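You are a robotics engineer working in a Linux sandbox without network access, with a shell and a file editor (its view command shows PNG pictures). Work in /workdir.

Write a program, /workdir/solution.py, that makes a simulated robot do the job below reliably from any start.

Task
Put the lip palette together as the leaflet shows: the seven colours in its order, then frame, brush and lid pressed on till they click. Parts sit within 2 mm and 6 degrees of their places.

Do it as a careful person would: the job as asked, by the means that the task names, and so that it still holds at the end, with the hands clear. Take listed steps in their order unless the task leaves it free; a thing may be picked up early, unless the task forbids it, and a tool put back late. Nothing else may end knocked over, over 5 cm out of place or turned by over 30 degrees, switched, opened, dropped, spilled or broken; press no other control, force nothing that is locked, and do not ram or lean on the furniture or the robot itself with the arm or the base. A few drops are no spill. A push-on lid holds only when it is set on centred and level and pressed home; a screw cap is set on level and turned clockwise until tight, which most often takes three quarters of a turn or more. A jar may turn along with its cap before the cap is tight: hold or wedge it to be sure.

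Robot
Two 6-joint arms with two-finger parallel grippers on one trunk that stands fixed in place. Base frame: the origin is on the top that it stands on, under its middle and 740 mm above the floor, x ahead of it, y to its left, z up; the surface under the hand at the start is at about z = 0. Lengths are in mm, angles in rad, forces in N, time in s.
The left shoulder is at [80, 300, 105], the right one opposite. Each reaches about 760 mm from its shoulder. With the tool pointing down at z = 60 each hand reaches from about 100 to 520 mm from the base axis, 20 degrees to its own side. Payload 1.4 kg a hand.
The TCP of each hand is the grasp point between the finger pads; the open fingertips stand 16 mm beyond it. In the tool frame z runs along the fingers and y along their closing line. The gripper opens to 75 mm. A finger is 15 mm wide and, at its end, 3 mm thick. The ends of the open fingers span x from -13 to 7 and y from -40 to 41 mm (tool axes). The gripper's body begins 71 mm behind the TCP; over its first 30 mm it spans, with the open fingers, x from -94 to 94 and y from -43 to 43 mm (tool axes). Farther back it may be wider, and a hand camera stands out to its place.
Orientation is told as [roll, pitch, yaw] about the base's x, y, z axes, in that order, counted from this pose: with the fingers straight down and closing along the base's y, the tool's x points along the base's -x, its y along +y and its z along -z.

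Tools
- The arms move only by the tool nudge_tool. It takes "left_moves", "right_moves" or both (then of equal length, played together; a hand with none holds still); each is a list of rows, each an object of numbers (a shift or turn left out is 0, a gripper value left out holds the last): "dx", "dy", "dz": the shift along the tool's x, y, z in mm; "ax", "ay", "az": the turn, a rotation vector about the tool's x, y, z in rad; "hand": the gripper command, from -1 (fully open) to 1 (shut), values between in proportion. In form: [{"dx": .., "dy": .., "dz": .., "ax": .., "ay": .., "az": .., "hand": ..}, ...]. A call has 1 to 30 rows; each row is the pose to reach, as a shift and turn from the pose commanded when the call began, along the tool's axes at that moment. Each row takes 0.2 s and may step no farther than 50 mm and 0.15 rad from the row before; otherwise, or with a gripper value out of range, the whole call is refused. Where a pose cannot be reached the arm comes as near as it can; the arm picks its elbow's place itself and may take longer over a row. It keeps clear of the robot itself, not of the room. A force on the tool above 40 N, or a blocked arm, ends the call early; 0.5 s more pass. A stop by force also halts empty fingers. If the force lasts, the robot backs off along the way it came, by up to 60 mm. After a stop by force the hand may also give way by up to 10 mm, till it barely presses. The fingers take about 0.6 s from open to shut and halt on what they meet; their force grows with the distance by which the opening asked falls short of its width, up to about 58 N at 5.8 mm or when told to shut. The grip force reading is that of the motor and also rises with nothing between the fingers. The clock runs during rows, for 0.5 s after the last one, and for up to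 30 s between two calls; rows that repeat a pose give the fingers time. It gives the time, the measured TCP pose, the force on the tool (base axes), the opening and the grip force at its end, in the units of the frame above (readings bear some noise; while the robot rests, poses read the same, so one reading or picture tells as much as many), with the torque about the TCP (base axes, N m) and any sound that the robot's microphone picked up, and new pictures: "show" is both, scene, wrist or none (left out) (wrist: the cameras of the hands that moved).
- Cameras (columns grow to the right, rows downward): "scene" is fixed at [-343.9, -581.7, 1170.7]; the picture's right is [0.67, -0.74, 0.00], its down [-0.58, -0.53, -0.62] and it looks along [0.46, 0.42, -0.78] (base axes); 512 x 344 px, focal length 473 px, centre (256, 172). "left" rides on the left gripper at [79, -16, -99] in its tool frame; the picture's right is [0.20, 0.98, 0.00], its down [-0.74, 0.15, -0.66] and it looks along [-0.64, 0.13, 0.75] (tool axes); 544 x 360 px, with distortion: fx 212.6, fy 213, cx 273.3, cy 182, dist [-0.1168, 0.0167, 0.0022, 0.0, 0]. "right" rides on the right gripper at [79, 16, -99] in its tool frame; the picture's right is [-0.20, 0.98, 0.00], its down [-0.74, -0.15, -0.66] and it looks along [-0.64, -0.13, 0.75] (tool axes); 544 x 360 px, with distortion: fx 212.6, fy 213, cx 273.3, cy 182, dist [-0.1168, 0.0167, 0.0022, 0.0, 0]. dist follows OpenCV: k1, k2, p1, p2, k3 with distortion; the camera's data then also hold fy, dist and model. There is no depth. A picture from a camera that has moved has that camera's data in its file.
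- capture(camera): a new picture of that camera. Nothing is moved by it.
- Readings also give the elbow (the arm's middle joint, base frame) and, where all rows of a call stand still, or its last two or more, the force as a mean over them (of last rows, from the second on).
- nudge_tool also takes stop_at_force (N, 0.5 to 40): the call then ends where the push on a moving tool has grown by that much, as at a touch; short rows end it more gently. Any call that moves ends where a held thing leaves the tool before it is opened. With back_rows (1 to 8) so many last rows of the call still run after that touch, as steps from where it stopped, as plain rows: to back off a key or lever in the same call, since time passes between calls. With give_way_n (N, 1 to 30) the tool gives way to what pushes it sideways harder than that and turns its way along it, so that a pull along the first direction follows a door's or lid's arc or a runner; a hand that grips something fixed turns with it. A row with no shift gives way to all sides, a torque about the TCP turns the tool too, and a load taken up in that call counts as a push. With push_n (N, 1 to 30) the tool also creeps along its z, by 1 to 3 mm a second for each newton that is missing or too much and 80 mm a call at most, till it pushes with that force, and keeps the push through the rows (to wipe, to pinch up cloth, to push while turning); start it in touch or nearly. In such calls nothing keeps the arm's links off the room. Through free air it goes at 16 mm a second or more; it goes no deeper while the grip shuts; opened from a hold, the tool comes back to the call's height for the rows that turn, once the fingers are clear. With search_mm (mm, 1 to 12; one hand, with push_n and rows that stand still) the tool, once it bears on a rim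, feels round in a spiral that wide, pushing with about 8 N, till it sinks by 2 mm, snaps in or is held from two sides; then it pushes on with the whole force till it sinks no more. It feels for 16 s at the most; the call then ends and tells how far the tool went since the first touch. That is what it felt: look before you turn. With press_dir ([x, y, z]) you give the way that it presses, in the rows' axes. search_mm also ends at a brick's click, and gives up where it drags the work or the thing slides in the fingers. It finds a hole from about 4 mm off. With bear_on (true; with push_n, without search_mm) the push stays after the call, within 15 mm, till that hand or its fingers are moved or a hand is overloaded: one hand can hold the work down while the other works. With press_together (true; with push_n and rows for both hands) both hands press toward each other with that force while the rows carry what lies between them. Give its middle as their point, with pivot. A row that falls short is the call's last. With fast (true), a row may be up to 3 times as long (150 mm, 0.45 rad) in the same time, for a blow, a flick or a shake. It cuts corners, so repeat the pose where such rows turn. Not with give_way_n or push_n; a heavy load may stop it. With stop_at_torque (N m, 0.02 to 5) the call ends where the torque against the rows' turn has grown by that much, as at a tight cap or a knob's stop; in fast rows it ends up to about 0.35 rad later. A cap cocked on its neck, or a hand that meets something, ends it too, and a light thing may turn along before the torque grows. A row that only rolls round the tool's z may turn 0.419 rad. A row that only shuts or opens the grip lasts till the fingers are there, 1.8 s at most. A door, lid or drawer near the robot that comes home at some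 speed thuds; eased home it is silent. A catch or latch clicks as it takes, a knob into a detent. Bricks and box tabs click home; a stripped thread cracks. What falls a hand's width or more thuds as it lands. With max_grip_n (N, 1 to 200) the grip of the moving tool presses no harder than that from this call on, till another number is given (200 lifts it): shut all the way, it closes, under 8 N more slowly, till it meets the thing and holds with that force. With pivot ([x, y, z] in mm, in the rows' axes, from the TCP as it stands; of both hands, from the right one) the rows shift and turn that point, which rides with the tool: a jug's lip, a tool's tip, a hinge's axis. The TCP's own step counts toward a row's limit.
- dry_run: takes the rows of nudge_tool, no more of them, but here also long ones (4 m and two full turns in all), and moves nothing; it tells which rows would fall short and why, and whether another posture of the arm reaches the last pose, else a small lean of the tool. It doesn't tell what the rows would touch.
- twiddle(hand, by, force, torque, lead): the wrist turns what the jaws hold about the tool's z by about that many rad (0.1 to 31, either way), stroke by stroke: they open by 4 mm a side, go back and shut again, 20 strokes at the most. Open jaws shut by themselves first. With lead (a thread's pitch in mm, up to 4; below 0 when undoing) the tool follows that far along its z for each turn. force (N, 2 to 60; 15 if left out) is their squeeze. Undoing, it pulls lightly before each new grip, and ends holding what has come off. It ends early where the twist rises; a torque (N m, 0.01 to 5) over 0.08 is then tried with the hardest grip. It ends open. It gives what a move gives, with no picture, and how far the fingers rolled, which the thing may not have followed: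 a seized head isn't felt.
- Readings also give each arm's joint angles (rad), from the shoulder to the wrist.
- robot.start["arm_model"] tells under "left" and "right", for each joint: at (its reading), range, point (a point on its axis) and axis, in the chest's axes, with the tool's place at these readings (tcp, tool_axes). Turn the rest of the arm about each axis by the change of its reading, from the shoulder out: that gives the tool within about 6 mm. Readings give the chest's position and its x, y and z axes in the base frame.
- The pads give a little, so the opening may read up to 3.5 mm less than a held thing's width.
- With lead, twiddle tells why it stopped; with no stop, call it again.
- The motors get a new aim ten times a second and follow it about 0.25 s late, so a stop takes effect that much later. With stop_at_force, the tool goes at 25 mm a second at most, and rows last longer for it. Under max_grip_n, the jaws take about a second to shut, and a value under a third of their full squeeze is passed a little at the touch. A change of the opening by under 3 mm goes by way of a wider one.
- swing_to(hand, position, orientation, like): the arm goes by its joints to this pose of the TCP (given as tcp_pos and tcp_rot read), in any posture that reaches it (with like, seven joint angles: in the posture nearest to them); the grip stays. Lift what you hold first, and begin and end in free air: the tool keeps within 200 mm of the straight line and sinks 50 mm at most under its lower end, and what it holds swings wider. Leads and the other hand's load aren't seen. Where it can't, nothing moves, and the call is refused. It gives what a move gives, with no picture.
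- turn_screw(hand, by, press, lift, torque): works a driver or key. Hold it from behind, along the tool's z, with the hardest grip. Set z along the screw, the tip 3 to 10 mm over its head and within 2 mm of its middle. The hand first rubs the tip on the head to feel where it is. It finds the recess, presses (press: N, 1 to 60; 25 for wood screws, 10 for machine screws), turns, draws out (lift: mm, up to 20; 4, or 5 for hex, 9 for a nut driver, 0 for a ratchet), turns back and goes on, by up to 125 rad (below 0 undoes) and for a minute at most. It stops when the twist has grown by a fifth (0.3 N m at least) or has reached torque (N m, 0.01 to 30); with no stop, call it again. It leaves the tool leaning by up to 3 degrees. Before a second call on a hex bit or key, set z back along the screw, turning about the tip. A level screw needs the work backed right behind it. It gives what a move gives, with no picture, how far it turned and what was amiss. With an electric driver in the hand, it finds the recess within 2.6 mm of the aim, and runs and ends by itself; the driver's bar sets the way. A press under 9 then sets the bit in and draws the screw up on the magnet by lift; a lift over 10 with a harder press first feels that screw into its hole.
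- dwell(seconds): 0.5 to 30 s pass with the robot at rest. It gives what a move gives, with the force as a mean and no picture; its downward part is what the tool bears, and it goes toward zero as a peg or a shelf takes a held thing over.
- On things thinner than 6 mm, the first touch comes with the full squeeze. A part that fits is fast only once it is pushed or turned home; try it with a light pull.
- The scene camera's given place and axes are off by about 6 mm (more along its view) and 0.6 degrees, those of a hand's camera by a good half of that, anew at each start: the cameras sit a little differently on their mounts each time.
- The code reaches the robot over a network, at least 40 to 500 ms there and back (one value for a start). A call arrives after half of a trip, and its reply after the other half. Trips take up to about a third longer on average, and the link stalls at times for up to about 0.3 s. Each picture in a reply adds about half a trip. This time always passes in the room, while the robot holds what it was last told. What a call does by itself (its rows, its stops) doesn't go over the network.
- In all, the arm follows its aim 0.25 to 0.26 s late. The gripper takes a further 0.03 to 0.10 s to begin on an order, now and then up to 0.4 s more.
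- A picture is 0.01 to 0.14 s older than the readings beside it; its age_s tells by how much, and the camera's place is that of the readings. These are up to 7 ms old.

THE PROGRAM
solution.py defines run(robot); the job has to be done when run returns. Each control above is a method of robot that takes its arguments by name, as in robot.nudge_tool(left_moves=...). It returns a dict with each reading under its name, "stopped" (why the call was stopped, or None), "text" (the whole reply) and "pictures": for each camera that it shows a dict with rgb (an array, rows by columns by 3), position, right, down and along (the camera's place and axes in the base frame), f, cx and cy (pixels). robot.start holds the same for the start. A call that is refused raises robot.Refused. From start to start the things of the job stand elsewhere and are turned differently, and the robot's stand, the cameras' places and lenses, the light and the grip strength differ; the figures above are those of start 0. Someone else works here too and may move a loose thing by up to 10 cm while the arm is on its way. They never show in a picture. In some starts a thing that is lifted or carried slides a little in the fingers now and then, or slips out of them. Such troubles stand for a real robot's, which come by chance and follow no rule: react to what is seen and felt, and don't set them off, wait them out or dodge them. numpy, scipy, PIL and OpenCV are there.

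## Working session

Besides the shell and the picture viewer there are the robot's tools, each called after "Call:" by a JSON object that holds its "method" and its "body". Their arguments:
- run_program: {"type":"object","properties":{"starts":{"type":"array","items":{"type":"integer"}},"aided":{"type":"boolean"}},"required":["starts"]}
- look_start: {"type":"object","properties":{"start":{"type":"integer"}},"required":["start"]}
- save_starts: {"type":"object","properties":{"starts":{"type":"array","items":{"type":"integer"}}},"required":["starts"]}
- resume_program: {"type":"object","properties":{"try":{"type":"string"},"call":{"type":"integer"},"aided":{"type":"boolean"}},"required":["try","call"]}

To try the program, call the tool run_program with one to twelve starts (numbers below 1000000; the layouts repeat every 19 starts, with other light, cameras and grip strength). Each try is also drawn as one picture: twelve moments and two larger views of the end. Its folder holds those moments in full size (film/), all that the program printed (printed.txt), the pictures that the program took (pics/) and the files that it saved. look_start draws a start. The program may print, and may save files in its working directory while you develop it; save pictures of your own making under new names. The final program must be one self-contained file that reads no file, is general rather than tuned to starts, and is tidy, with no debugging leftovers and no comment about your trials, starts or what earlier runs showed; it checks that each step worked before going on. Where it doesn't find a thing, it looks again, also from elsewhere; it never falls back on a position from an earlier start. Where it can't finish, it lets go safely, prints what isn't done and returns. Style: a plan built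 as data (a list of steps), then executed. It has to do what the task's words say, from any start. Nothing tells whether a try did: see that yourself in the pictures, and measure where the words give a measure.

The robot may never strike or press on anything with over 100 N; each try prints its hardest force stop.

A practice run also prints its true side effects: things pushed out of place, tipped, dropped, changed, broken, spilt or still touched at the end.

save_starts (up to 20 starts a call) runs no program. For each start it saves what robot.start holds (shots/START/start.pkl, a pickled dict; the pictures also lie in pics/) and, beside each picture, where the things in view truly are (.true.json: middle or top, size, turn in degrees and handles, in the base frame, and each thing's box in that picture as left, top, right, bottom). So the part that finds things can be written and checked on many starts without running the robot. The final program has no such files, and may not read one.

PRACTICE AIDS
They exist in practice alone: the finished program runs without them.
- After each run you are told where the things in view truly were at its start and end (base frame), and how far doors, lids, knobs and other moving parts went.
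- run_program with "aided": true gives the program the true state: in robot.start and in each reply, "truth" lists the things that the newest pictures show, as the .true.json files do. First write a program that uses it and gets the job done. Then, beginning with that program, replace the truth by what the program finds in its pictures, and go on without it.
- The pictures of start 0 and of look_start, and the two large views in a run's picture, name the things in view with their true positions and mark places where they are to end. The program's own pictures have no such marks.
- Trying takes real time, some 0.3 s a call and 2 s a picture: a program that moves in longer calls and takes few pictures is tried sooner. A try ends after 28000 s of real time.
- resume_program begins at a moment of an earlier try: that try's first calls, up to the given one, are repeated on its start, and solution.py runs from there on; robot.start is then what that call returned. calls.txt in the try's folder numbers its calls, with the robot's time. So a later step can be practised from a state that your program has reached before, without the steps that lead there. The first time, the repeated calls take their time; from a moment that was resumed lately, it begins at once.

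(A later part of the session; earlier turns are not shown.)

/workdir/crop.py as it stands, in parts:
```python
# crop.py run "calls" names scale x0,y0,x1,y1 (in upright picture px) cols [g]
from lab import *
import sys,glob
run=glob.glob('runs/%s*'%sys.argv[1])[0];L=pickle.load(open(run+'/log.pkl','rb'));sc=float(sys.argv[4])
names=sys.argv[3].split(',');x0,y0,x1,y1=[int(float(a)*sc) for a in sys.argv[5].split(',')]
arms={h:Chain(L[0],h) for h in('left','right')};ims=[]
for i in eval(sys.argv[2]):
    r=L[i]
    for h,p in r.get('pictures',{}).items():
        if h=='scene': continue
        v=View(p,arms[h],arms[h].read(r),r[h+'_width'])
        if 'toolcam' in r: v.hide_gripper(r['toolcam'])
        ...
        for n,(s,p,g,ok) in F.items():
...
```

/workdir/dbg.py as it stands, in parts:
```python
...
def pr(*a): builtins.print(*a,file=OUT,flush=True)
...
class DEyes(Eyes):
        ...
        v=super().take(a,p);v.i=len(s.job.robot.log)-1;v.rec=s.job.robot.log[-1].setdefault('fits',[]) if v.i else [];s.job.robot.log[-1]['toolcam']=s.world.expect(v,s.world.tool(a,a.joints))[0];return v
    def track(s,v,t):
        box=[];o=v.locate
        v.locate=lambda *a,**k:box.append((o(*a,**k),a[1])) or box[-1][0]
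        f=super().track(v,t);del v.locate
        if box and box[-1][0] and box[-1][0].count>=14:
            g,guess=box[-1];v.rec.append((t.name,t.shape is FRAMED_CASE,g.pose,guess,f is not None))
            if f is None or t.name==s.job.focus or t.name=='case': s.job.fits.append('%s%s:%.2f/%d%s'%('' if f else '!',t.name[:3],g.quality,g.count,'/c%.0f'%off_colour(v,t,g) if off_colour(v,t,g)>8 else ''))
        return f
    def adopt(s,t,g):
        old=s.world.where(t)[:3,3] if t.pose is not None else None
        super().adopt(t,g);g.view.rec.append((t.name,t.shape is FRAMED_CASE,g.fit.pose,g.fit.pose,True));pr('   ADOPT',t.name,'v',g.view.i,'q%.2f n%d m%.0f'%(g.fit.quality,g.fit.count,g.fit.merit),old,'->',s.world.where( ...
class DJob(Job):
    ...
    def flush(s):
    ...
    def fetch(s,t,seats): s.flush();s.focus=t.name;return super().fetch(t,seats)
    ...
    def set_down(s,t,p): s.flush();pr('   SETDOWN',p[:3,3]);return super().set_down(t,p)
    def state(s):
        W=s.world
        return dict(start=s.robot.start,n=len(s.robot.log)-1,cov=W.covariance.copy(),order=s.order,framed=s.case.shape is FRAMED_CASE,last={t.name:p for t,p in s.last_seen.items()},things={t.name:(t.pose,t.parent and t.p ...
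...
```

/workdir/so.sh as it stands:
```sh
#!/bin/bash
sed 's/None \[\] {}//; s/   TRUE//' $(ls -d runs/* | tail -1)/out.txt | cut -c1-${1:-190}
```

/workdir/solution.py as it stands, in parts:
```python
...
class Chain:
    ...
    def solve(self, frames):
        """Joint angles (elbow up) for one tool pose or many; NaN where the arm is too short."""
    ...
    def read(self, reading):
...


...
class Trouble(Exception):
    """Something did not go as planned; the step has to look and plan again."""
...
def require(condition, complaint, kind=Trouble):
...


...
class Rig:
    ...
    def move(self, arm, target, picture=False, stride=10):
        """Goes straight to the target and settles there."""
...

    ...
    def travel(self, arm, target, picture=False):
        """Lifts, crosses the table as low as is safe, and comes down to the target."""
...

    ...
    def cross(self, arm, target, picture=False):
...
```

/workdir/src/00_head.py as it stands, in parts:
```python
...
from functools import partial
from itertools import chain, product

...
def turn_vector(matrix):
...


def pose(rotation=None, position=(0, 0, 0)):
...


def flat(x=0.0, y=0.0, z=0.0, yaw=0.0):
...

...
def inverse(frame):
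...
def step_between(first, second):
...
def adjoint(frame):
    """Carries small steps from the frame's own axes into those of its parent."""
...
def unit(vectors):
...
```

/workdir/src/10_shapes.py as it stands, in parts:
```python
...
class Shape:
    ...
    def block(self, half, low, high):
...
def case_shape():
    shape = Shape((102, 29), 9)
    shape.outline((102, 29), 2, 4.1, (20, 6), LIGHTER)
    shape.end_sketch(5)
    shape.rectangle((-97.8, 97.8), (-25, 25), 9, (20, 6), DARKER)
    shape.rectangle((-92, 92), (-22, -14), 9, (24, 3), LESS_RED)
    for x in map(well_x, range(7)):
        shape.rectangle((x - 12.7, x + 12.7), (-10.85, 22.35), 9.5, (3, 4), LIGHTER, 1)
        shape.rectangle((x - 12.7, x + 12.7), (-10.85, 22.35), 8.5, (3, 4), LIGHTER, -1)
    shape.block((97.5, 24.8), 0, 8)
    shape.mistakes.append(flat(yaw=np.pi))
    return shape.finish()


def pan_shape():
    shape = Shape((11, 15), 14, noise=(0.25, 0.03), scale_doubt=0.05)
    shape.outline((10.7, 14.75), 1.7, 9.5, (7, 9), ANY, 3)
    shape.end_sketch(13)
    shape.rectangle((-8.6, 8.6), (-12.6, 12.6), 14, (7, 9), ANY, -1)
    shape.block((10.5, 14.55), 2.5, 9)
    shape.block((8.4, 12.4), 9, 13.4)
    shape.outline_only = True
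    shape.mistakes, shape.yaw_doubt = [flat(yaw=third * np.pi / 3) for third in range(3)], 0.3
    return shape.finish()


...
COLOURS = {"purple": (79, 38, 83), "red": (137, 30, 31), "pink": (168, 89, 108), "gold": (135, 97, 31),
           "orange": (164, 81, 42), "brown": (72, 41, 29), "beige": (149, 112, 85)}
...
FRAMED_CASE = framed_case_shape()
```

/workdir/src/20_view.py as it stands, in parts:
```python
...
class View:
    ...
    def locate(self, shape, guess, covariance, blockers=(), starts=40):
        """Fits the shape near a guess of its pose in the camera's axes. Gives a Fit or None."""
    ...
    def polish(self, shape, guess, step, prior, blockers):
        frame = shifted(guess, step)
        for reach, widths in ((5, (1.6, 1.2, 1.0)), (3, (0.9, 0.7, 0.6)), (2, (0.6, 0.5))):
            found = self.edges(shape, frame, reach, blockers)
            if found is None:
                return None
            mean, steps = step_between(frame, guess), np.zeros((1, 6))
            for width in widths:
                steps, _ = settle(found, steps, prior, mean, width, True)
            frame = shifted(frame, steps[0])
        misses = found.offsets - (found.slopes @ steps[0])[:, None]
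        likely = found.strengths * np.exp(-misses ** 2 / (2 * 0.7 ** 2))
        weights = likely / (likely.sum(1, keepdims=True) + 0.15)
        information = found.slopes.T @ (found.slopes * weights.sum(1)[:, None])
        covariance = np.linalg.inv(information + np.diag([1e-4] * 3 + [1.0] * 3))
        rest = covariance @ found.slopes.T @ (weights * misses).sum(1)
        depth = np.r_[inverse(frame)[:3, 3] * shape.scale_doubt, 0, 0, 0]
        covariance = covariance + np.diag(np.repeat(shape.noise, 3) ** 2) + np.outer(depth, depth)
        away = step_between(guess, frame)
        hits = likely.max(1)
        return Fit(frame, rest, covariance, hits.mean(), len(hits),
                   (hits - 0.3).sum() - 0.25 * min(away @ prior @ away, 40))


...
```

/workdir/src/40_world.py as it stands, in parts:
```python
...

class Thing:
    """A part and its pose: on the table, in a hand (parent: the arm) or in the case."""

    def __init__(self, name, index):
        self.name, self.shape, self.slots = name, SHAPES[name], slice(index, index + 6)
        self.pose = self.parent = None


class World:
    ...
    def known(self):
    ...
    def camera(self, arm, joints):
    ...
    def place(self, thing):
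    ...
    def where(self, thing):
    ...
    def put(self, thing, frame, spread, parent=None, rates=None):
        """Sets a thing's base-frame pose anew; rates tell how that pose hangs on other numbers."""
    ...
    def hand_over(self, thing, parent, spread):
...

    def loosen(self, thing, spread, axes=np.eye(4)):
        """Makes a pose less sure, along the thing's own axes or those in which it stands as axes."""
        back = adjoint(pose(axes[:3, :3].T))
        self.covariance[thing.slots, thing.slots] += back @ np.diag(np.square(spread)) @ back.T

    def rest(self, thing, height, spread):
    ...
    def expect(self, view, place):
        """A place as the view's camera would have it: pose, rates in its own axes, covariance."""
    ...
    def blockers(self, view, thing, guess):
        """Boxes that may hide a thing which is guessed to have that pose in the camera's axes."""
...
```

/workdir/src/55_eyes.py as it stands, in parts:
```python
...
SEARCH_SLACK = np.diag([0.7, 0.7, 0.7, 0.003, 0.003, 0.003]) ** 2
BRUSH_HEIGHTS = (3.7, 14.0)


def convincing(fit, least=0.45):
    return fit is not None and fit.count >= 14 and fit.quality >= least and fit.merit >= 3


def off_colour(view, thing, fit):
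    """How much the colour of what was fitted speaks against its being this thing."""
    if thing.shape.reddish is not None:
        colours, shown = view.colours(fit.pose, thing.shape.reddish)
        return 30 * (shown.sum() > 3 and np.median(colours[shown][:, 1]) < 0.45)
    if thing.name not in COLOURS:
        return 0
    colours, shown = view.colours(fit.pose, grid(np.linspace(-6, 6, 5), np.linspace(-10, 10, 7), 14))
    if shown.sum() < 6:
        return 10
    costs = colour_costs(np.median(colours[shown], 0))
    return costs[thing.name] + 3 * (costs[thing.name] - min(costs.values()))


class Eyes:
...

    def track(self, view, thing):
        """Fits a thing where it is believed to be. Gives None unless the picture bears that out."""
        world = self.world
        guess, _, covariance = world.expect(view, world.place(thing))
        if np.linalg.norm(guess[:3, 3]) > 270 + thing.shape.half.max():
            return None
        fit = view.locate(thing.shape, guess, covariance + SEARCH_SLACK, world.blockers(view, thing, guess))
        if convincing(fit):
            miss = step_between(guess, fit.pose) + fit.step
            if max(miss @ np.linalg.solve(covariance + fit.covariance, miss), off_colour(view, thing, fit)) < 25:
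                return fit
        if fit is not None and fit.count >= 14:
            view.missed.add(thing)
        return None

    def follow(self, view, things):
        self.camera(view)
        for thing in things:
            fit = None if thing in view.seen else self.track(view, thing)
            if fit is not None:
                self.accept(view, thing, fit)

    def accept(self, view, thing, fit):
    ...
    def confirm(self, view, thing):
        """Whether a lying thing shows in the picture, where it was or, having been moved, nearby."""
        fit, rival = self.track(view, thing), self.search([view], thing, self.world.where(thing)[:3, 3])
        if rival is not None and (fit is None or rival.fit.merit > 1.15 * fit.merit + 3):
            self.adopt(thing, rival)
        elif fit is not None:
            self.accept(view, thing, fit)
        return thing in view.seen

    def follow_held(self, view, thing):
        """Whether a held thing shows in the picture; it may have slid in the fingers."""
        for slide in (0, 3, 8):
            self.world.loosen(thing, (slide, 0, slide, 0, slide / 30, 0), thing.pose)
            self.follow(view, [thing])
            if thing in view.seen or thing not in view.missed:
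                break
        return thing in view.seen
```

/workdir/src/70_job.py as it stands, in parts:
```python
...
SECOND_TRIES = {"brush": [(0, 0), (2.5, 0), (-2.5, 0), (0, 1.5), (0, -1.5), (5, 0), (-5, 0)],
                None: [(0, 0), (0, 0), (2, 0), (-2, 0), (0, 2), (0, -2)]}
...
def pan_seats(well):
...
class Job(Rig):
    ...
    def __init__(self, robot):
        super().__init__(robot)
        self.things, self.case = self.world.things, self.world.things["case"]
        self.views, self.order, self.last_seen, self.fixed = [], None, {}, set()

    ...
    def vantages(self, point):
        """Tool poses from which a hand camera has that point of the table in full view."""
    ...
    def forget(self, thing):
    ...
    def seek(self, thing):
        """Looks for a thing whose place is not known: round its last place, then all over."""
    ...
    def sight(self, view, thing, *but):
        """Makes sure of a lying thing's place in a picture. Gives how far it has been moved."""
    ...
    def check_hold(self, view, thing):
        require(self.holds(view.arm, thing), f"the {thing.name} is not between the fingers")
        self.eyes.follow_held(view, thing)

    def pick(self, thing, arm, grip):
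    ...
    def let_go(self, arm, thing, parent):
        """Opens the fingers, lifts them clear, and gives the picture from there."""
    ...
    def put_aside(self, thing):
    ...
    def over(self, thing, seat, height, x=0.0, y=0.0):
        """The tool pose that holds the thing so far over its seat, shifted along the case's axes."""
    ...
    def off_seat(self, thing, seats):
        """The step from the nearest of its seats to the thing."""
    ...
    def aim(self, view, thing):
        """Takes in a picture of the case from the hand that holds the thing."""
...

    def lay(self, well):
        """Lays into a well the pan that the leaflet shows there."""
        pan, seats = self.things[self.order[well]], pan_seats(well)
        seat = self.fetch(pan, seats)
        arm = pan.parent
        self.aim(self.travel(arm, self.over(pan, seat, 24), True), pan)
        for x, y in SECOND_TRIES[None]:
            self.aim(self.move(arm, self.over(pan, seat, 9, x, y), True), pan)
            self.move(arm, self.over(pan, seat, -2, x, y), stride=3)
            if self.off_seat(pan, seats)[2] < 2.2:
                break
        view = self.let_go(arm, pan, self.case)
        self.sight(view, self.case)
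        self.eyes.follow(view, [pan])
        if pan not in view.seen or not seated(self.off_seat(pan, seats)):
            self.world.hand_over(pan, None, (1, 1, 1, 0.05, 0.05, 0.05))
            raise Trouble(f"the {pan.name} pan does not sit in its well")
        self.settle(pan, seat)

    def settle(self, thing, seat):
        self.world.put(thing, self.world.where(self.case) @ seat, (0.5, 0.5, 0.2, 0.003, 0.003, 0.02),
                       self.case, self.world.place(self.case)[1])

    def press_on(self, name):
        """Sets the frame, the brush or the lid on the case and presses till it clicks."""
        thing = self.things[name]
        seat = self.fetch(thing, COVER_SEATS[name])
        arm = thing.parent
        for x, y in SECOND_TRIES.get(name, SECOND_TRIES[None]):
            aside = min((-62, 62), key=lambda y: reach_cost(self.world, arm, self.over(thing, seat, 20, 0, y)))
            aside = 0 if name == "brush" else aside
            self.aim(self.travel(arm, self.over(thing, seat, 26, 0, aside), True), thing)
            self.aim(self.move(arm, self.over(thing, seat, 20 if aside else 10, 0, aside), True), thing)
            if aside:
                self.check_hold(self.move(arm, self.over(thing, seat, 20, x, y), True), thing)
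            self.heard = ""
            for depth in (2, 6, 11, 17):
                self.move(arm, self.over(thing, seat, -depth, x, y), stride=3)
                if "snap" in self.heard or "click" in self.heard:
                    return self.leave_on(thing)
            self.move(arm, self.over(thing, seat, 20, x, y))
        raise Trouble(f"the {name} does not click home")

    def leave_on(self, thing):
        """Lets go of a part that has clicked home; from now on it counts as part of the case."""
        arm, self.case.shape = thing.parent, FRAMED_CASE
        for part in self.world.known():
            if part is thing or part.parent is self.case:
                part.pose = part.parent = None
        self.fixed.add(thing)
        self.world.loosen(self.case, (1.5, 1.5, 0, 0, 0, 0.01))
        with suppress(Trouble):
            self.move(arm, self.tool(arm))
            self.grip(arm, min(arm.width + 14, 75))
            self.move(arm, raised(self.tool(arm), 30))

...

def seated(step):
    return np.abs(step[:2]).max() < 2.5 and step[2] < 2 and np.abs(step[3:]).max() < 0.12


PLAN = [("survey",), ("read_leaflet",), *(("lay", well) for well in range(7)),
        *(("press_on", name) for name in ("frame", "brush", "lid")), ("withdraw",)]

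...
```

View /workdir/tmp/a.png

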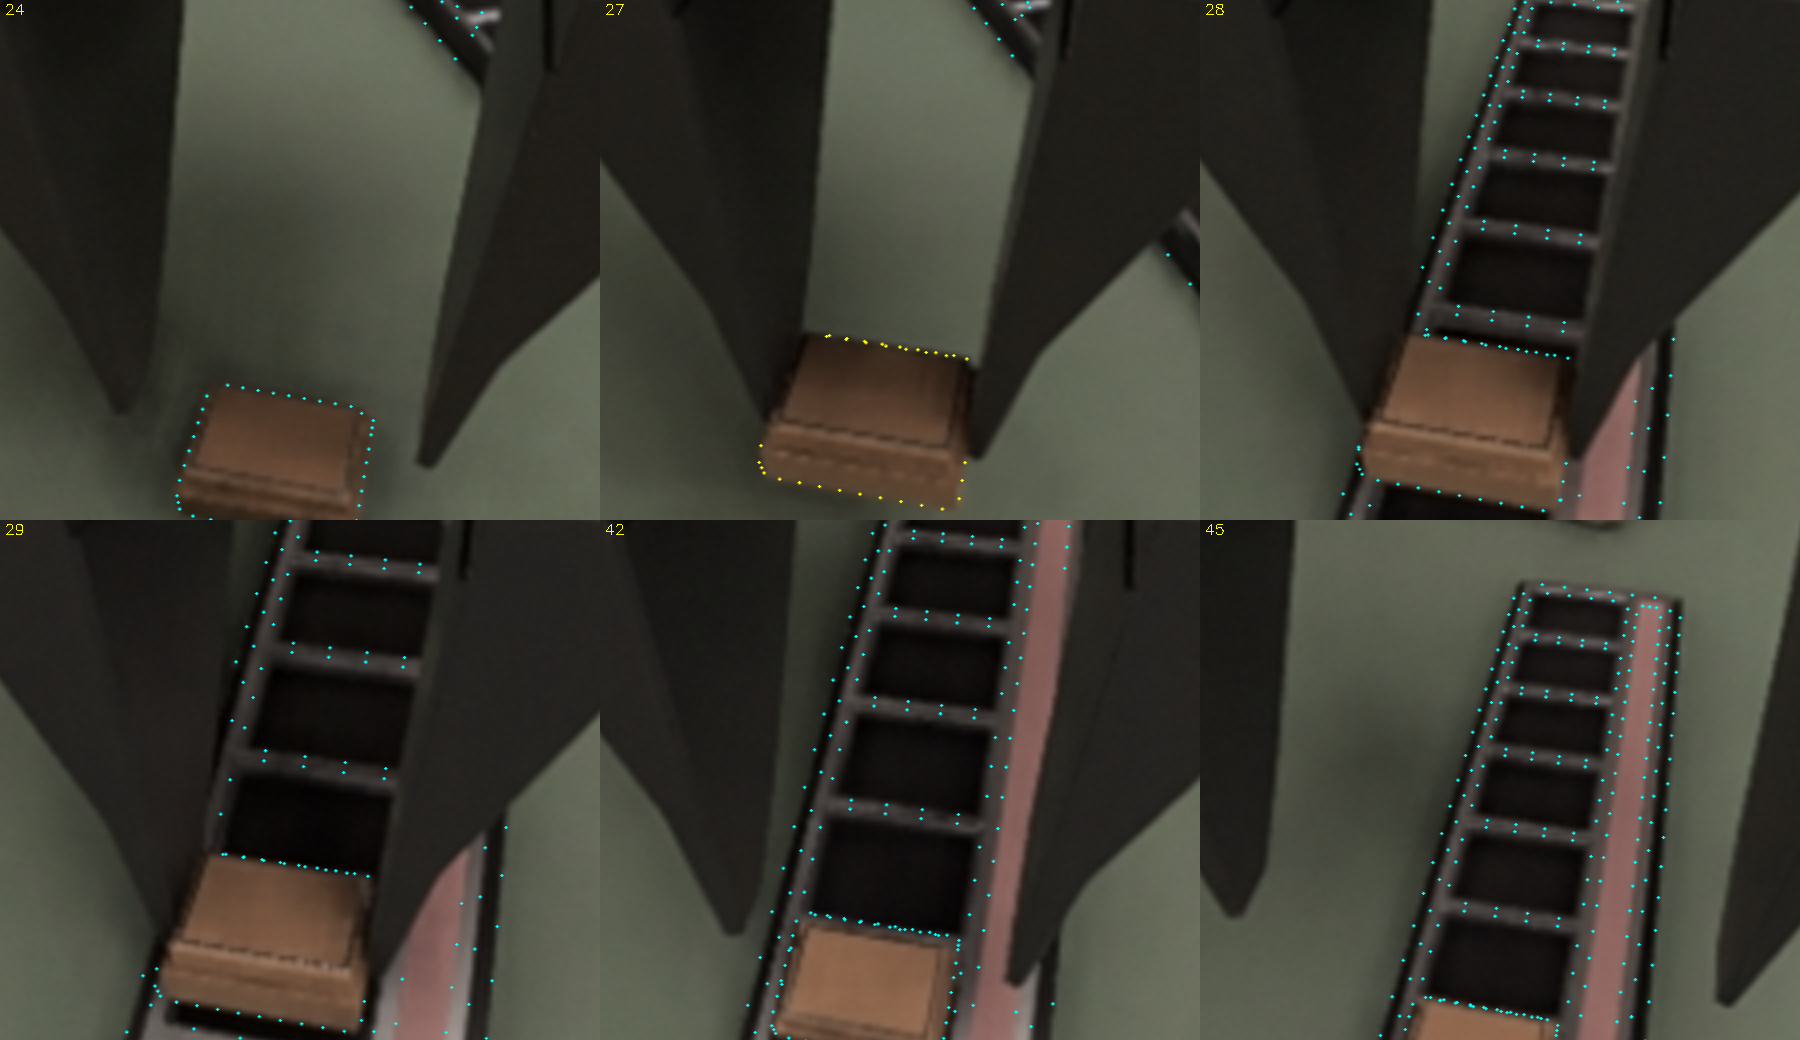

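```bash
cd /workdir && cp -r src tmp/src_ctx3 && python3 - <<'E'
import re
def sub(f,a,b):
    s=open(f).read();assert s.count(a)==1,(f,a,s.count(a));open(f,'w').write(s.replace(a,b))
sub('src/20_view.py','''        depth = np.r_[inverse(frame)[:3, 3] * shape.scale_doubt, 0, 0, 0]
        covariance = covariance + np.diag(np.repeat(shape.noise, 3) ** 2) + np.outer(depth, depth)
''','''        middle = np.array([0, 0, shape.height / 2])
        ray = inverse(frame)[:3, 3] - middle
        nod = 2 * np.cross(unit(ray), (0, 0, 1))
        resizing = shape.scale_doubt * np.array([np.r_[ray, 0, 0, 0], np.r_[np.cross(middle, nod), nod]])
        covariance = covariance + np.diag(np.repeat(shape.noise, 3) ** 2) + resizing.T @ resizing
''')
sub('src/10_shapes.py','noise=(0.25, 0.03), scale_doubt=0.05','noise=(0.35, 0.03), scale_doubt=0.15')
sub('src/10_shapes.py','''    shape.block((97.5, 24.8), 0, 8)
    shape.mistakes.append(flat(yaw=np.pi))
''','''    shape.block((97.5, 24.8), 0, 8)
    shape.mistakes.append(flat(yaw=np.pi))
    shape.least = 0.45
''')
sub('src/55_eyes.py','''    if thing.name not in COLOURS:
        return 0
''','''    if thing.name not in COLOURS or np.linalg.norm(fit.pose[:3, 3]) < IN_HANDS_SHADE:
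        return 0
''')
sub('src/55_eyes.py','''BRUSH_HEIGHTS = (3.7, 14.0)
''','''BRUSH_HEIGHTS = (3.7, 14.0)
IN_HANDS_SHADE = 165
# How far a thing may slide between the fingers, in the tool's axes.
SLIDE = (2.5, 0.3, 5, 0.02, 0.1, 0.02)
''')
s=open('src/55_eyes.py').read()
a=s.index('    def track(self');b=s.index('    def follow(self')
s=s[:a]+'''    def fit(self, view, thing, slack=SEARCH_SLACK):
        """Fits a thing round where it is believed to be. Gives the Fit and how unexpected it is."""
        world = self.world
        guess, _, covariance = world.expect(view, world.place(thing))
        if np.linalg.norm(guess[:3, 3]) > 270 + thing.shape.half.max():
            return None, np.inf
        fit = view.locate(thing.shape, guess, covariance + slack, world.blockers(view, thing, guess))
        if not convincing(fit, thing.shape.least - 0.07) or off_colour(view, thing, fit) > 25:
            return fit, np.inf
        miss = step_between(guess, fit.pose) + fit.step
        return fit, miss @ np.linalg.solve(covariance + fit.covariance, miss)

    def track(self, view, thing):
        """The thing's Fit if the picture bears out where it is believed to be, else None."""
        fit, surprise = self.fit(view, thing)
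        if surprise >= 25 and fit is not None and fit.count >= 14:
            view.missed.add(thing)
        return fit if surprise < 25 else None

'''+s[b:]
a=s.index('    def follow_held')
s=s[:a]+'''    def follow_held(self, view, thing):
        """Takes in how a held thing sits in the fingers, and gives whether it has slid."""
        self.camera(view)
        slide = spread_along(SLIDE, thing.pose)
        fit, (rival, surprise) = self.track(view, thing), self.fit(view, thing, SEARCH_SLACK + slide)
        slid = 25 <= surprise < np.inf and beats(rival, fit)
        if slid:
            self.world.loosen(thing, SLIDE, thing.pose)
        if slid or fit is not None:
            self.accept(view, thing, rival if slid else fit)
        return slid
'''
s=s.replace("if rival is not None and (fit is None or rival.fit.merit > 1.15 * fit.merit + 3):","if rival is not None and beats(rival.fit, fit):")
s=s.replace('''def off_colour(''','''def beats(rival, fit):
    return fit is None or rival.merit > 1.15 * fit.merit + 3


def off_colour(''',1)
open('src/55_eyes.py','w').write(s)
sub('src/40_world.py','''    def loosen(self, thing, spread, axes=np.eye(4)):
        """Makes a pose less sure, along the thing's own axes or those in which it stands as axes."""
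        back = adjoint(pose(axes[:3, :3].T))
        self.covariance[thing.slots, thing.slots] += back @ np.diag(np.square(spread)) @ back.T
''','''    def loosen(self, thing, spread, frame=np.eye(4)):
        self.covariance[thing.slots, thing.slots] += spread_along(spread, frame)
''')
sub('src/40_world.py','''class Thing:''','''def spread_along(spread, frame):
    """The covariance, in a frame's own axes, of a spread along the axes in which that frame is given."""
    back = adjoint(pose(frame[:3, :3].T))
    return back @ np.diag(np.square(spread)) @ back.T


class Thing:''')
s=open('src/70_job.py').read()
a=s.index('    def lay(self');b=s.index('    def press_on')
s=s[:a]+'''    def lay(self, well):
        """Lays into a well the pan that the leaflet shows there."""
        pan, seats = self.things[self.order[well]], pan_seats(well)
        if pan.parent is not self.case:
            self.lower_into_well(pan, seats)
            view = self.let_go(pan.parent, pan, self.case)
            self.sight(view, self.case)
            self.eyes.follow(view, [pan])
            if pan in view.seen and self.sits(pan, seats):
                return
        self.inspect([pan])
        require(self.sits(pan, seats), f"the {pan.name} pan does not sit in its well")

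    def lower_into_well(self, pan, seats):
        seat = self.fetch(pan, seats)
        arm = pan.parent
        self.aim(self.travel(arm, self.over(pan, seat, 24), True), pan)
        for x, y in SECOND_TRIES[None]:
            self.aim(self.move(arm, self.over(pan, seat, 9, x, y), True), pan)
            self.move(arm, self.over(pan, seat, -2, x, y), stride=3)
            if self.off_seat(pan, seats)[2] < 2.2:
                return
        self.put_aside(pan)
        raise Trouble(f"the {pan.name} pan does not go into its well")

    def sits(self, pan, seats):
        """Whether a pan is in its well, as far as is known; if so, it is known to be just there."""
        if pan.parent is not self.case:
            return False
        step = self.off_seat(pan, seats)
        if np.linalg.norm(step[:3]) > 2.2 or np.abs(step[3:]).max() > 0.12:
            return False
        frame, rates = self.world.place(self.case)
        self.world.put(pan, frame @ seats[0], (0.5, 0.5, 0.2, 0.003, 0.003, 0.02), self.case, rates)
        return True

    def inspect(self, pans):
        """Measures pans that lie in the case anew, from several sides; those that are amiss are loose again."""
        self.seek(self.case)
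        unseen = set(pans)
        for pan in pans:
            self.world.loosen(pan, (2.5, 2.5, 2.5, 0.06, 0.06, 0.06))
        middle = np.mean([self.world.where(pan)[:3, 3] for pan in pans], 0)
        for view in islice(filter(None, starmap(self.glance, self.vantages(middle))), 3):
            if self.case not in view.seen:
                self.sight(view, self.case)
            self.eyes.follow(view, pans)
            unseen -= view.seen
        for pan in pans:
            if pan in unseen:
                self.forget(pan)
            elif not self.sits(pan, pan_seats(self.order.index(pan.name))):
                self.world.hand_over(pan, None, np.zeros(6))

    def check_pans(self):
        """Looks the row of pans over before it is covered, and mends it."""
        self.inspect([pan for pan in self.world.known() if pan.parent is self.case])
        amiss = [well for well, name in enumerate(self.order) if self.things[name].parent is not self.case]
        for well in amiss:
            self.lay(well)
        require(not amiss, "a pan had to be laid again")

'''+s[b:]
s=s.replace('''def seated(step):
    return np.abs(step[:2]).max() < 2.5 and step[2] < 2 and np.abs(step[3:]).max() < 0.12


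''','')
s=s.replace('''*(("lay", well) for well in range(7)),
''','''*(("lay", well) for well in range(7)), ("check_pans",),
''')
s=s.replace("self.views, self.order, self.last_seen, self.fixed = [], None, {}, set()","self.views, self.order, self.last_seen = [], None, {}").replace("        self.fixed.add(thing)\n","")
s=s.replace('''        self.eyes.follow_held(view, thing)
''','''        return self.eyes.follow_held(view, thing)
''')
open('src/70_job.py','w').write(s)
sub('src/00_head.py','from itertools import chain, product','from itertools import chain, islice, product, starmap')
# debug wrapper
s=open('dbg.py').read()
a=s.index('    def track(s,v,t)');b=s.index('    def adopt(')
s=s[:a]+'''    def fit(s,v,t,*k):
        guess=s.world.expect(v,s.world.place(t))[0];g,m=super().fit(v,t,*k)
        if g and g.count>=14 and (not k or m>=25):
            if not k: v.rec.append((t.name,t.shape is FRAMED_CASE,g.pose,guess,m<25))
            if m>=25 or t.name==s.job.focus or t.name=='case' or s.job.focus=='all': s.job.fits.append('%s%s:%.2f/%d%s%s'%('~' if k else '' if m<25 else '!',t.name[:3],g.quality,g.count,'/m%.0f'%m if 8<m<1e9 else '','/c%.0f'%off_colour(v,t,g) if off_colour(v,t,g)>8 else ''))
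        return g,m
    def follow_held(s,v,t):
        old=t.pose;r=super().follow_held(v,t)
        if r: s.job.fits.append('SLID%s'%np.r_[(t.pose-old)[:3,3],np.degrees(turn_vector(t.pose[:3,:3]@old[:3,:3].T))])
        return r
'''+s[b:]
s=s.replace("    def state(s):","""    def sits(s,t,seats):
        s.flush();o=s.off_seat(t,seats) if t.parent is s.case else np.zeros(6);r=super().sits(t,seats);pr('   SITS',t.name,r,o[:3],np.degrees(o[3:]));return r
    def check_pans(s): s.flush();s.focus='all';return super().check_pans()
    def state(s):""")
open('dbg.py','w').write(s)
E
./mk.sh "('018_start0',2)" && python3 -c "import ast;ast.parse(open('solution.py').read())"
```

```text
(no output)
```

Call:
{"method": "resume_program", "body": {"try": "018_start0", "call": 19, "aided": true}}

```text
start 0: the program crashed; ended at 1304 s after 302 calls; force stops 0; side effects: pa red is still touched; picture: runs/019_start0/film.png
truly, at the start (base frame, mm): palette case middle [209.0, -54.0, 5.0], turned -76.0 degrees; beige colour pan middle [297.0, 76.0, 7.0], turned -106.0 degrees; gold colour pan middle [376.0, 403.0, 7.0], turned -178.0 degrees; orange colour pan middle [173.0, 171.0, 7.0], turned 100.0 degrees; pink colour pan middle [247.0, 303.0, 12.0], turned -124.0 degrees; red colour pan middle [371.0, 328.0, 12.0], turned 93.0 degrees; purple colour pan middle [427.0, 168.0, 12.0], turned 134.0 degrees; brown colour pan middle [343.0, 185.0, 12.0], turned -1.0 degrees; palette frame middle [275.0, -318.0, 15.0], turned -96.0 degrees; lip brush middle [438.0, -334.0, 19.0], turned -96.0 degrees; clear palette lid middle [364.0, -327.0, 13.0], turned -96.0 degrees; cover tray middle [351.0, -325.0, 10.0], turned -96.0 degrees; refill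 tray middle [345.0, 235.0, 5.0], turned -90.0 degrees; palette leaflet middle [595.0, 39.0, 133.0], turned -89.0 degrees
truly, at the end (base frame, mm): palette case middle [209.0, -54.0, 5.0], turned -76.0 degrees; beige colour pan middle [196.0, 26.0, 12.0], turned -77.0 degrees; gold colour pan middle [203.0, 0.0, 12.0], turned 104.0 degrees; orange colour pan middle [209.0, -26.0, 12.0], turned 104.0 degrees; pink colour pan middle [216.0, -53.0, 12.0], turned -76.0 degrees; red colour pan middle [173.0, 88.0, 107.0], turned -62.0 degrees; purple colour pan middle [228.0, -105.0, 12.0], turned 104.0 degrees; brown colour pan middle [235.0, -131.0, 12.0], turned 104.0 degrees; palette frame middle [275.0, -318.0, 15.0], turned -96.0 degrees; lip brush middle [438.0, -334.0, 19.0], turned -96.0 degrees; clear palette lid middle [364.0, -327.0, 13.0], turned -96.0 degrees; refill tray middle [345.0, 235.0, 5.0], turned -90.0 degrees; cover tray middle [351.0, -325.0, 10.0], turned -96.0 degrees; palette leaflet middle [595.0, 39.0, 133.0], turned -89.0 degrees
to its well
check_pans: the pink has been moved
check_pans: the pink pan does not go into its well
check_pans: the case has been moved
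check_pans: the case is not where it was
Traceback (most recent call last):
  File "solution.py", line 1737, in run
    if not carry_out(job,*step): job.give_up();print('Not done:',step);break
           ~~~~~~~~~^^^^^^^^^^^
  File "solution.py", line 1633, in carry_out
    getattr(job, action)(*arguments)
    ~~~~~~~~~~~~~~~~~~~~^^^^^^^^^^^^
  File "solution.py", line 1713, in check_pans
    def check_pans(s): s.flush();s.focus='all';return super().check_pans()
                                                      ~~~~~~~~~~~~~~~~~~^^
  File "solution.py", line 1560, in check_pans
    self.inspect([pan for pan in self.world.known() if pan.parent is self.case])
    ~~~~~~~~~~~~^^^^^^^^^^^^^^^^^^^^^^^^^^^^^^^^^^^^^^^^^^^^^^^^^^^^^^^^^^^^^^^^
  File "solution.py", line 1542, in inspect
    self.seek(self.case)
    ~~~~~~~~~^^^^^^^^^^^
  File "solution.py", line 1371, in seek
    view = self.glance(arm, target)
  File "solution.py", line 1353, in glance
    view = self.travel(arm, target, True)
  File "solution.py", line 1256, in travel
    return self.cross(arm, target, picture)
           ~~~~~~~~~~^^^^^^^^^^^^^^^^^^^^^^
  File "solution.py", line 1280, in cross
    gaps = clearances(self.world, frames, points, (arm,)).min(1)
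           ~~~~~~~~~~^^^^^^^^^^^^^^^^^^^^^^^^^^^^^^^^^^^^
  File "solution.py", line 885, in clearances
    inside = apply(inverse(world.where(thing)), spots)
                           ~~~~~~~~~~~^^^^^^^
  File "solution.py", line 766, in where
    return self.place(thing)[0]
           ~~~~~~~~~~^^^^^^^
  File "solution.py", line 761, in place
    frame, rates = self.holder(thing.parent)
                   ~~~~~~~~~~~^^^^^^^^^^^^^^
  File "solution.py", line 758, in holder
    return self.place(parent) if isinstance(parent, Thing) else self.tool(parent, self.joints[parent])
           ~~~~~~~~~~^^^^^^^^
  File "solution.py", line 762, in place
    rates[:, thing.slots] = adjoint(frame @ thing.pose)
                                    ~~~~~~^~~~~~~~~~~~
ValueError: matmul: Input operand 1 does not have enough dimensions (has 0, gufunc core with signature (n?,k),(k,m?)->(n?,m?) requires 1)
```

```bash
cd /workdir && ./so.sh 200 | sed -n 1,125p
```

```text
== step 2 ('lay', 0) after call 19 t0 ['beige', 'gold', 'orange', 'pink', 'red', 'purple', 'brown']
   PICK beige left lean 0.00 w 30.0
20 r nu [ 218.1 -578.   134.5] Fz-2 w75  | T [297  76   0] -106 t0 d [-0.6  0.8  0. ] -0.2
21 r nu [ 209.4 -590.4  129.9] Fz0 w75  | T [297  76   0] -106 t0 d [-0.6  0.8  0. ] -0.2
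22 l nu [345.3 150.7  75.9] Fz-1 w75  | T [297  76   0] -106 t0 d [-0.6  0.8  0. ] -0.2
23 l nuP [294.6  76.2  65.2] Fz-0 w75  cas:0.53/161 bei:0.71/47 | T [297  76   0] -106 t0 d [-0.4  0.5  0. ] -0.2
24 l nuP [296.4  76.2  37. ] Fz-0 w45  cas:0.64/52 bei:0.70/39 | T [297  76   0] -106 t0 d [-0.2  0.5  0. ] -0.2
25 l nu [295.5  74.5  21.3] Fz0 w45  | T [297  76   0] -106 t0 d [-0.2  0.5  0. ] -0.2
26 l nu [296.1  75.3  21.4] Fz1 w29  | T [297  76   0] -107 t0 d [-0.5  0.6  0. ] 0.8
27 l nuP [295.1  75.4  47.2] Fz-0 w29  bei:0.70/26 cas:0.61/76 | T [296  76  26] -107 t0 d [ 0.   1.2 -0.1] 1.0
28 l nuP [193.   25.3  50.3] Fz-0 w29  bei:0.69/26 cas:0.58/136 | T [194  27  27] -77 t0 inC [-82.2   5. ] dC [-0.4 -0.1  0.4] 1.1
29 l nuP [195.   24.8  36.4] Fz1 w29  bei:0.65/26 cas:0.62/125 | T [195  27  14] -77 t0 inC [-82.   6.] dC [0.5 0.4 0.1] 0.9
30 l nu [195.4  24.2  26.3] Fz1 w29  | T [195  26   5] -77 t0 inC [-81.    5.8] dC [ 0.2  0.7 -0.5] 1.0
31 l nu [195.1  24.   26.5] Fz1 w41  | T [195  26   5] -76 t0 inC [-81.    5.8] dC [ 0.2  0.4 -0.3] -0.1
32 l nuP [195.   23.7  52.6] Fz-1 w41  cas:0.54/181 bei:0.78/29 | T [195  26   5] -76 t0 inC [-81.    5.8] dC [ 0.6 -0.4  0.2] 0.1
   SITS beige True [-0.6  0.7  0.2] [0.1 0.8 0.1]
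== step 3 ('lay', 1) after call 32 t60 
   PICK gold left lean 0.00 w 30.0
33 l nu [374.8 406.2  65. ] Fz-1 w75  | T [376 403   0] -178 t0 d [-0.8  1.5 -0. ] 0.8
34 l nuP [375.8 404.8  67.3] Fz1 w75  gol:0.75/47 | T [376 403   0] -178 t0 d [-0.9  0.8 -0. ] 0.7
35 l nuP [375.9 404.4  36.2] Fz-0 w46  !lea:0.43/23 gol:0.75/39 | T [376 403   0] -178 t0 d [-1.1  1.  -0. ] 0.5
36 l nu [375.4 404.3  20.6] Fz-1 w45  | T [376 403   0] -178 t0 d [-1.1  1.  -0. ] 0.5
37 l nu [375.4 404.4  20.6] Fz-1 w29  | T [376 403   0] -178 t0 d [-1.1  1.4 -0. ] 0.6
38 l nuP [374.4 403.8  45.5] Fz0 w29  gol:0.77/24 !lea:0.45/24 | T [375 402  25] -178 t0 d [-1.1  1.5 -0.1] 0.6
39 l nu [201.6   1.9  48.4] Fz-2 w29  | T [202   1  26] 104 t0 inC [-55.1   6.5] dC [-0.9  0.3  1.8] 0.1
40 l nuP [201.3   0.2  50.6] Fz-0 w29  gol:0.80/24 cas:0.59/131 | T [203   0  29] 104 t1 inC [-53.8   7.2] dC [0.2 0.1 0.3] 0.2
41 l nuP [201.2   1.6  32.7] Fz-1 w29  gol:0.72/24 cas:0.57/126 | T [201   1  12] 104 t1 inC [-55.3   5.5] dC [-0.4 -0.4 -0.1] -0.1
42 l nu [201.1  -0.5  25.9] Fz-0 w29  | T [202   0   5] 104 t0 inC [-54.1   6.3] dC [ 0.6 -0.7  0.2] -0.0
43 l nu [200.9  -1.1  25.9] Fz-0 w41  | T [202   0   5] 104 t0 inC [-54.1   6.3] dC [ 1.1 -1.   0.2] 0.1
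44 l nuP [200.9  -0.6  52. ] Fz0 w41  cas:0.54/171 gol:0.62/30 | T [202   0   5] 104 t0 inC [-54.1   6.3] dC [ 0.8 -0.5  0.2] -0.2
   SITS gold True [ 0.7 -0.3  0.2] [ 0.2 -0.6 -0.2]
== step 4 ('lay', 2) after call 44 t116 
   PICK orange left lean 0.00 w 30.0
45 l nuP [171.2 171.1  66.5] Fz0 w75  cas:0.51/148 ora:0.84/47 | T [173 171   0] 100 t0 d [-0.3  0.4  0.1] 0.2
46 l nuP [172.  170.7  36.5] Fz-0 w46  cas:0.62/31 ora:0.83/39 | T [173 171   0] 100 t0 d [-0.2  0.4  0.1] 0.1
47 l nu [171.5 171.3  21.1] Fz0 w45  | T [173 171   0] 100 t0 d [-0.2  0.4  0.1] 0.1
48 l nu [171.8 171.4  21.1] Fz1 w29  | T [172 170   0] 100 t0 d [-0.2  1.2  0.2] 0.3
49 l nuP [170.8 171.8  47. ] Fz0 w29  ora:0.80/24 cas:0.82/19 | T [172 171  26] 101 t0 d [-0.8  1.2 -0.1] -0.3
50 l nuP [206.9 -25.9  49.8] Fz-1 w29  !ora:0.44/23 cas:0.61/134 | T [208 -26  28] 104 t0 inC [-27.4   5.8] dC [0.  0.4 0. ] 0.3
51 l nuP [207.8 -26.5  34.9] Fz0 w29  ora:0.46/24 cas:0.60/128 | T [208 -27  14] 103 t0 inC [-26.4   5.6] dC [ 0.2 -0.  -0.3] 0.8
52 l nu [206.9 -25.9  25.1] Fz1 w29  | T [208 -26   5] 103 t0 inC [-27.4   5.8] dC [ 0.3 -0.6 -0.8] 0.7
53 l nu [207.4 -25.7  25.1] Fz1 w41  | T [208 -26   5] 103 t0 inC [-27.4   5.8] dC [ 0.2 -0.1 -0.8] 0.8
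54 l nuP [206.7 -26.1  51.8] Fz0 w41  cas:0.56/171 ora:0.78/21 | T [208 -26   5] 103 t0 inC [-27.4   5.8] dC [ 0.8 -0.1  0.1] 0.5
   SITS orange True [-0.4  0.3  0.1] [ 0.9 -0.2 -0.5]
== step 5 ('lay', 3) after call 54 t163 
   PICK pink left lean 0.00 w 30.0
55 l nuP [245.  302.9  71.2] Fz2 w75  pin:0.77/47 | T [247 303   5] -124 t0 d [-0.5  0.7 -0.1] -0.6
56 l nuP [246.5 303.5  41.4] Fz1 w45  pin:0.75/40 | T [247 303   5] -124 t0 d [-0.4  0.8 -0.1] -0.7
57 l nu [246.8 303.9  25.9] Fz-0 w45  | T [247 303   5] -124 t0 d [-0.4  0.8 -0.1] -0.7
58 l nu [247.1 304.5  25.9] Fz-0 w29  | T [247 303   5] -125 t0 d [-0.4  0.9 -0.1] 0.1
59 l nuP [247.2 304.6  52. ] Fz0 w29  pin:0.83/25 | T [247 303  31] -125 t0 d [-0.4  1.   0.1] 0.3
60 l nu [211.6 -52.9  49.6] Fz-1 w29  | T [213 -53  29] 104 t1 inC [-0.   4.1] dC [-0.3 -1.1 -0.3] -0.3
61 l nuP [213.6 -52.6  49.5] Fz-1 w29  pin:0.63/25 cas:0.63/110 | T [214 -54  29] 104 t1 inC [1.2 4.9] dC [-0.4 -0.3 -0.7] -0.1
62 l nuP [213.5 -51.7  33.8] Fz0 w29  pin:0.49/24 cas:0.58/110 | T [215 -51  13] 104 t1 inC [-1.5  6.5] dC [ 0.2 -0.4 -0.1] 0.1
63 l nu [215.  -52.4  25.3] Fz1 w29  | T [215 -53   5] 104 t1 inC [0.5 6.1] dC [-0.4  0.3 -0.6] 0.0
64 l nu [214.8 -52.5  25.3] Fz0 w42  | T [215 -53   5] 104 t0 inC [0.5 6.1] dC [-0.3  0.1 -0.6] -0.1
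65 l nuP [215.3 -51.7  52.6] Fz0 w42  cas:0.55/137 pin:0.72/26 | T [215 -53   5] 104 t0 inC [0.5 6.1] dC [ 0.3 -1.4 -0. ] 0.3
   SITS pink True [ 0.8 -1.3 -0. ] [0.4 0.2 0.3]
== step 6 ('lay', 4) after call 65 t217 
   PICK red left lean 0.00 w 30.0
66 l nu [369.  329.5  72.7] Fz1 w75  | T [371 328   5] 93 t0 d [-0.7  1.  -0.2] 0.2
67 l nuP [369.2 328.7  71.6] Fz0 w75  red:0.83/47/c23 | T [371 328   5] 93 t0 d [-0.5  0.9 -0.2] 0.2
68 l nuP [370.5 330.4  41.1] Fz1 w44  red:0.79/39 | T [371 328   5] 93 t0 d [-0.5  0.9 -0.2] 0.1
69 l nu [371.3 328.8  24.9] Fz-0 w44  | T [371 328   5] 93 t0 d [-0.5  0.9 -0.2] 0.1
70 l nu [371.  329.4  25. ] Fz-0 w29  | T [371 328   5] 93 t0 d [-0.1  0.9 -0.2] 0.1
71 l nuP [369.8 329.3  51.2] Fz-0 w29  red:0.84/25 | T [370 328  31] 93 t0 d [ 0.2  0.9 -0.2] 0.2
72 l nu [220.1 -79.6  49. ] Fz-0 w29  | T [222 -79  30] -76 t1 inC [27.4  6.6] dC [-0.  -1.7 -1. ] -0.1
73 l nuP [219.9 -77.6  45.6] Fz-0 w29  red:0.63/25 cas:0.62/89 | T [221 -77  26] -76 t1 inC [25.2  6.1] dC [-0.5 -0.5 -0.5] -0.1
74 l nuP [222.1 -78.4  33.8] Fz0 w29  red:0.64/24 cas:0.59/92 | T [222 -79  14] -76 t0 inC [27.4  6.6] dC [-0.7  0.1 -0.6] -0.1
75 l nu [221.4 -78.3  24.8] Fz-1 w29  | T [221 -79   6] -76 t0 inC [27.2  5.6] dC [-0.8  0.5 -1.3] -0.1
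76 l nu [221.1 -79.5  25. ] Fz-0 w41  | T [222 -79   5] -76 t0 inC [27.4  6.6] dC [ 0.3 -1.1 -0.1] -0.1
77 l nuP [220.5 -79.   50.7] Fz1 w41  cas:0.56/116 red:0.78/20 | T [222 -79   5] -76 t0 inC [27.4  6.6] dC [-0.5 -0.6 -1.1] -0.1
   SITS red True [-0.1 -0.  -1.1] [-0.4 -1.  -0.1]
== step 7 ('lay', 5) after call 77 t276 
   PICK purple left lean 0.12 w 30.0
78 l nuP [425.9 171.7  72.3] Fz2 w75  pur:0.70/39 | T [427 168   5] 134 t0 d [-0.8  1.6 -0.1] 0.3
79 l nuP [425.2 170.7  43.8] Fz1 w46  pur:0.71/40 | T [427 168   5] 134 t0 d [-0.8  1.4 -0.1] 0.3
80 l nu [425.6 169.9  26.7] Fz-0 w45  | T [427 168   5] 134 t0 d [-0.8  1.4 -0.1] 0.3
81 l nu [425.7 169.9  26.8] Fz1 w29  | T [427 168   5] 134 t0 d [-0.8  1.4 -0.1] 0.3
82 l nuP [424.7 170.3  51.8] Fz-1 w29  pur:0.76/25 | T [426 169  30] 135 t0 d [-0.7  1.4 -0.3] -0.4
83 l nuP [ 226.8 -102.8   51.4] Fz-1 w29  pur:0.75/25 cas:0.66/74 | T [ 228 -106   30] 104 t0 inC [55.1  5.9] dC [-2.3 -0.5  0.2] 0.2
84 l nuP [ 226.5 -102.1   33.9] Fz-1 w29  pur:0.85/14 cas:0.57/73 | T [ 229 -104   11] 104 t0 inC [53.4  7.3] dC [-1.4 -0.6  1. ] 0.0
85 l nu [ 226.5 -102.5   27. ] Fz1 w29  | T [ 228 -105    5] 104 t0 inC [54.1  6.1] dC [-1.3 -0.9  0.3] -0.0
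86 l nu [ 227.5 -102.1   27.2] Fz-0 w41  | T [ 228 -105    5] 104 t0 inC [54.1  6.1] dC [-1.5  0.2  0.5] 0.1
87 l nuP [ 225.9 -102.9   54.2] Fz0 w41  cas:0.58/89/m8 pur:0.74/21 | T [ 228 -105    5] 104 t0 inC [54.1  6.1] dC [-1.2  2.1  1.6] 0.8
   SITS purple False [ 1.1 -2.2  1.6] [1.8 0.5 0.8]
88 l nu [383.4 461.  112. ] Fz1 w41  | T [ 228 -105    5] 104 t0 inC [54.1  6.1] dC [-1.2  2.1  1.6] 0.8
89 l nu [210.9 588.8 130.8] Fz-0 w41  | T [ 228 -105    5] 104 t0 inC [54.1  6.1] dC [-1.2  2.1  1.6] 0.8
90 r nu [ 277.9 -171.9  124.1] Fz0 w75  | T [ 228 -105    5] 104 t0 inC [54.1  6.1] dC [-1.2  2.1  1.6] 0.8
91 r nuP [ 213.1 -121.5  119.6] Fz-0 w75  cas:0.75/153 pur:0.79/24 | T [ 228 -105    5] 104 t0 inC [54.1  6.1] dC [-3.4  0.3  1.5] 2.4
92 r nuP [ 238.8 -125.6  120.4] Fz1 w75  cas:0.78/172 pur:0.73/47/c10 | T [ 228 -105    5] 104 t0 inC [54.1  6.1] dC [-3.3 -1.4  7. ] 0.5
93 r nu [ 199.3 -108.4  120.9] Fz-2 w75  | T [ 228 -105    5] 104 t0 inC [54.1  6.1] dC [-3.3 -1.4  7. ] 0.5
94 r nuP [204.8 -96.1 119.7] Fz1 w75  cas:0.75/153 pur:0.66/44 | T [ 228 -105    5] 104 t0 inC [54.1  6.1] dC [-3.7 -1.6  6. ] 1.1
   SITS purple False [3.6 1.5 6. ] [-0.2 -0.3  1.1]
   SITS purple False [0. 0. 0.] [0. 0. 0.]
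>> lay: the purple pan does not sit in its well
95 l nu [210.6 588.5 130.6] Fz-0 w55  | T [ 228 -105    5] 104 t0 inC [54.1  6.1] dC [-3.7 -1.6  6. ] 1.1
   PICK purple right lean 0.00 w 30.0
96 r nu [ 219.5 -105.1   81.2] Fz-1 w75  | T [ 228 -105    5] 104 t0 inC [54.1  6.1] dC [-3.7 -1.6  6. ] 1.1
   ADOPT purple v 97 q0.74 n47 m20 [ 225.3 -100.9   10.5] -> [ 229.8 -105.3    9.2] 105.0 [228.0, -105.0, 12.0] 104.0
97 r nuP [ 223.6 -100.5   76.3] Fz0 w75  cas:0.78/168 !pur:0.69/46/c68 | T [ 228 -105    5] 104 t0 inC [54.1  6.1] dC [1.7 1.7 4.7] 0.9
   ADOPT purple v 98 q0.71 n40 m16 [ 229.8 -105.3    9.2] -> [ 226.3 -107.5    8.9] 106.0 [228.0, -105.0, 12.0] 104.0
98 r nuP [ 228.7 -104.7   47. ] Fz0 w45  cas:0.75/116 pur:0.78/22/c10 | T [ 228 -105    5] 104 t0 inC [54.1  6.1] dC [ 2.9 -2.2  4.5] 1.8
99 r nu [ 227.2 -106.8   29.8] Fz-0 w45  | T [ 228 -105    5] 104 t0 inC [54.1  6.1] dC [ 2.9 -2.2  4.5] 1.8
100 r nu [ 228.1 -106.2   30.1] Fz1 w28  | T [ 227 -105    5] 106 t4 inC [53.8  5.1] dC [ 3.  -0.1  4.2] -0.2
101 r nuP [ 227.6 -106.4   56.4] Fz0 w28  pur:0.72/23 cas:0.80/96 | T [ 227 -106   31] 106 t4 inC [54.8  4.9] dC [0.6 0.  2.2] -0.1
102 r nuP [ 227.2 -105.5   50.8] Fz1 w28  pur:0.75/24 cas:0.80/99 | T [ 226 -104   26] 104 t5 inC [52.6  4.4] dC [0.6 0.5 1.1] 0.1
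103 r nuP [ 227.1 -105.8   37.4] Fz-0 w28  pur:0.81/24 cas:0.77/81 | T [ 227 -105   13] 103 t5 inC [53.8  5.1] dC [-0.2  0.1  0.3] 1.1
104 r nu [ 228.4 -105.3   29.6] Fz3 w28  | T [ 227 -105    5] 103 t4 inC [53.8  5.1] dC [-0.1  0.8  0.3] 1.1
105 r nu [ 228.4 -105.4   29.5] Fz1 w40  | T [ 227 -105    5] 102 t0 inC [53.8  5.1] dC [-0.   0.8  0.3] 2.1
106 r nuP [ 227.7 -105.9   55.8] Fz1 w40  cas:0.77/111 pur:0.71/33 | T [ 227 -105    5] 102 t0 inC [53.8  5.1] dC [1.8 2.6 2.2] 1.7
   SITS purple False [-1.6 -1.8  2.2] [ 1.3 -0.1 -0.3]
107 r nuP [ 212.5 -124.3  120.2] Fz0 w40  cas:0.74/144 pur:0.84/27 | T [ 227 -105    5] 102 t0 inC [53.8  5.1] dC [-2.8  1.6 -0.4] 3.2
108 r nuP [ 239.6 -128.3  120.4] Fz0 w40  cas:0.77/153 pur:0.83/35 | T [ 227 -105    5] 102 t0 inC [53.8  5.1] dC [-1.3 -0.3  1.4] 2.6
109 r nu [ 199.2 -111.   120.3] Fz-1 w40  | T [ 227 -105    5] 102 t0 inC [53.8  5.1] dC [-1.3 -0.3  1.4] 2.6
110 r nuP [205.8 -99.3 120.3] Fz1 w40  cas:0.77/151 pur:0.79/36 | T [ 227 -105    5] 102 t0 inC [53.8  5.1] dC [-1.7 -0.3  0.6] 2.4
   SITS purple False [1.8 1.2 0.6] [ 0.6 -2.3  0.4]
   SITS purple False [0. 0. 0.] [0. 0. 0.]
>> lay: the purple pan does not sit in its well
111 l nu [210.5 588.4 130.7] Fz0 w69  | T [ 227 -105    5] 102 t0 inC [53.8  5.1] dC [-1.7 -0.3  0.6] 2.4
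112 r nu [206.4 -99.3 120.1] Fz0 w54  | T [ 227 -105    5] 102 t0 inC [53.8  5.1] dC [-1.7 -0.3  0.6] 2.4
   PICK purple right lean 0.00 w 30.0
113 r nu [ 222.7 -108.8   75.5] Fz-0 w75  | T [ 227 -105    5] 102 t0 inC [53.8  5.1] dC [-1.7 -0.3  0.6] 2.4
   ADOPT purple v 114 q0.78 n47 m22 [ 226.1 -102.4    5.1] -> [ 229.9 -105.7    9.2] 105.0 [227.0, -105.0, 12.0] 102.0
114 r nuP [ 225.9 -102.9   72.2] Fz1 w75  cas:0.78/168 pur:0.78/28 | T [ 227 -105    5] 102 t0 inC [53.8  5.1] dC [2.4 2.6 4.7] 2.5
```

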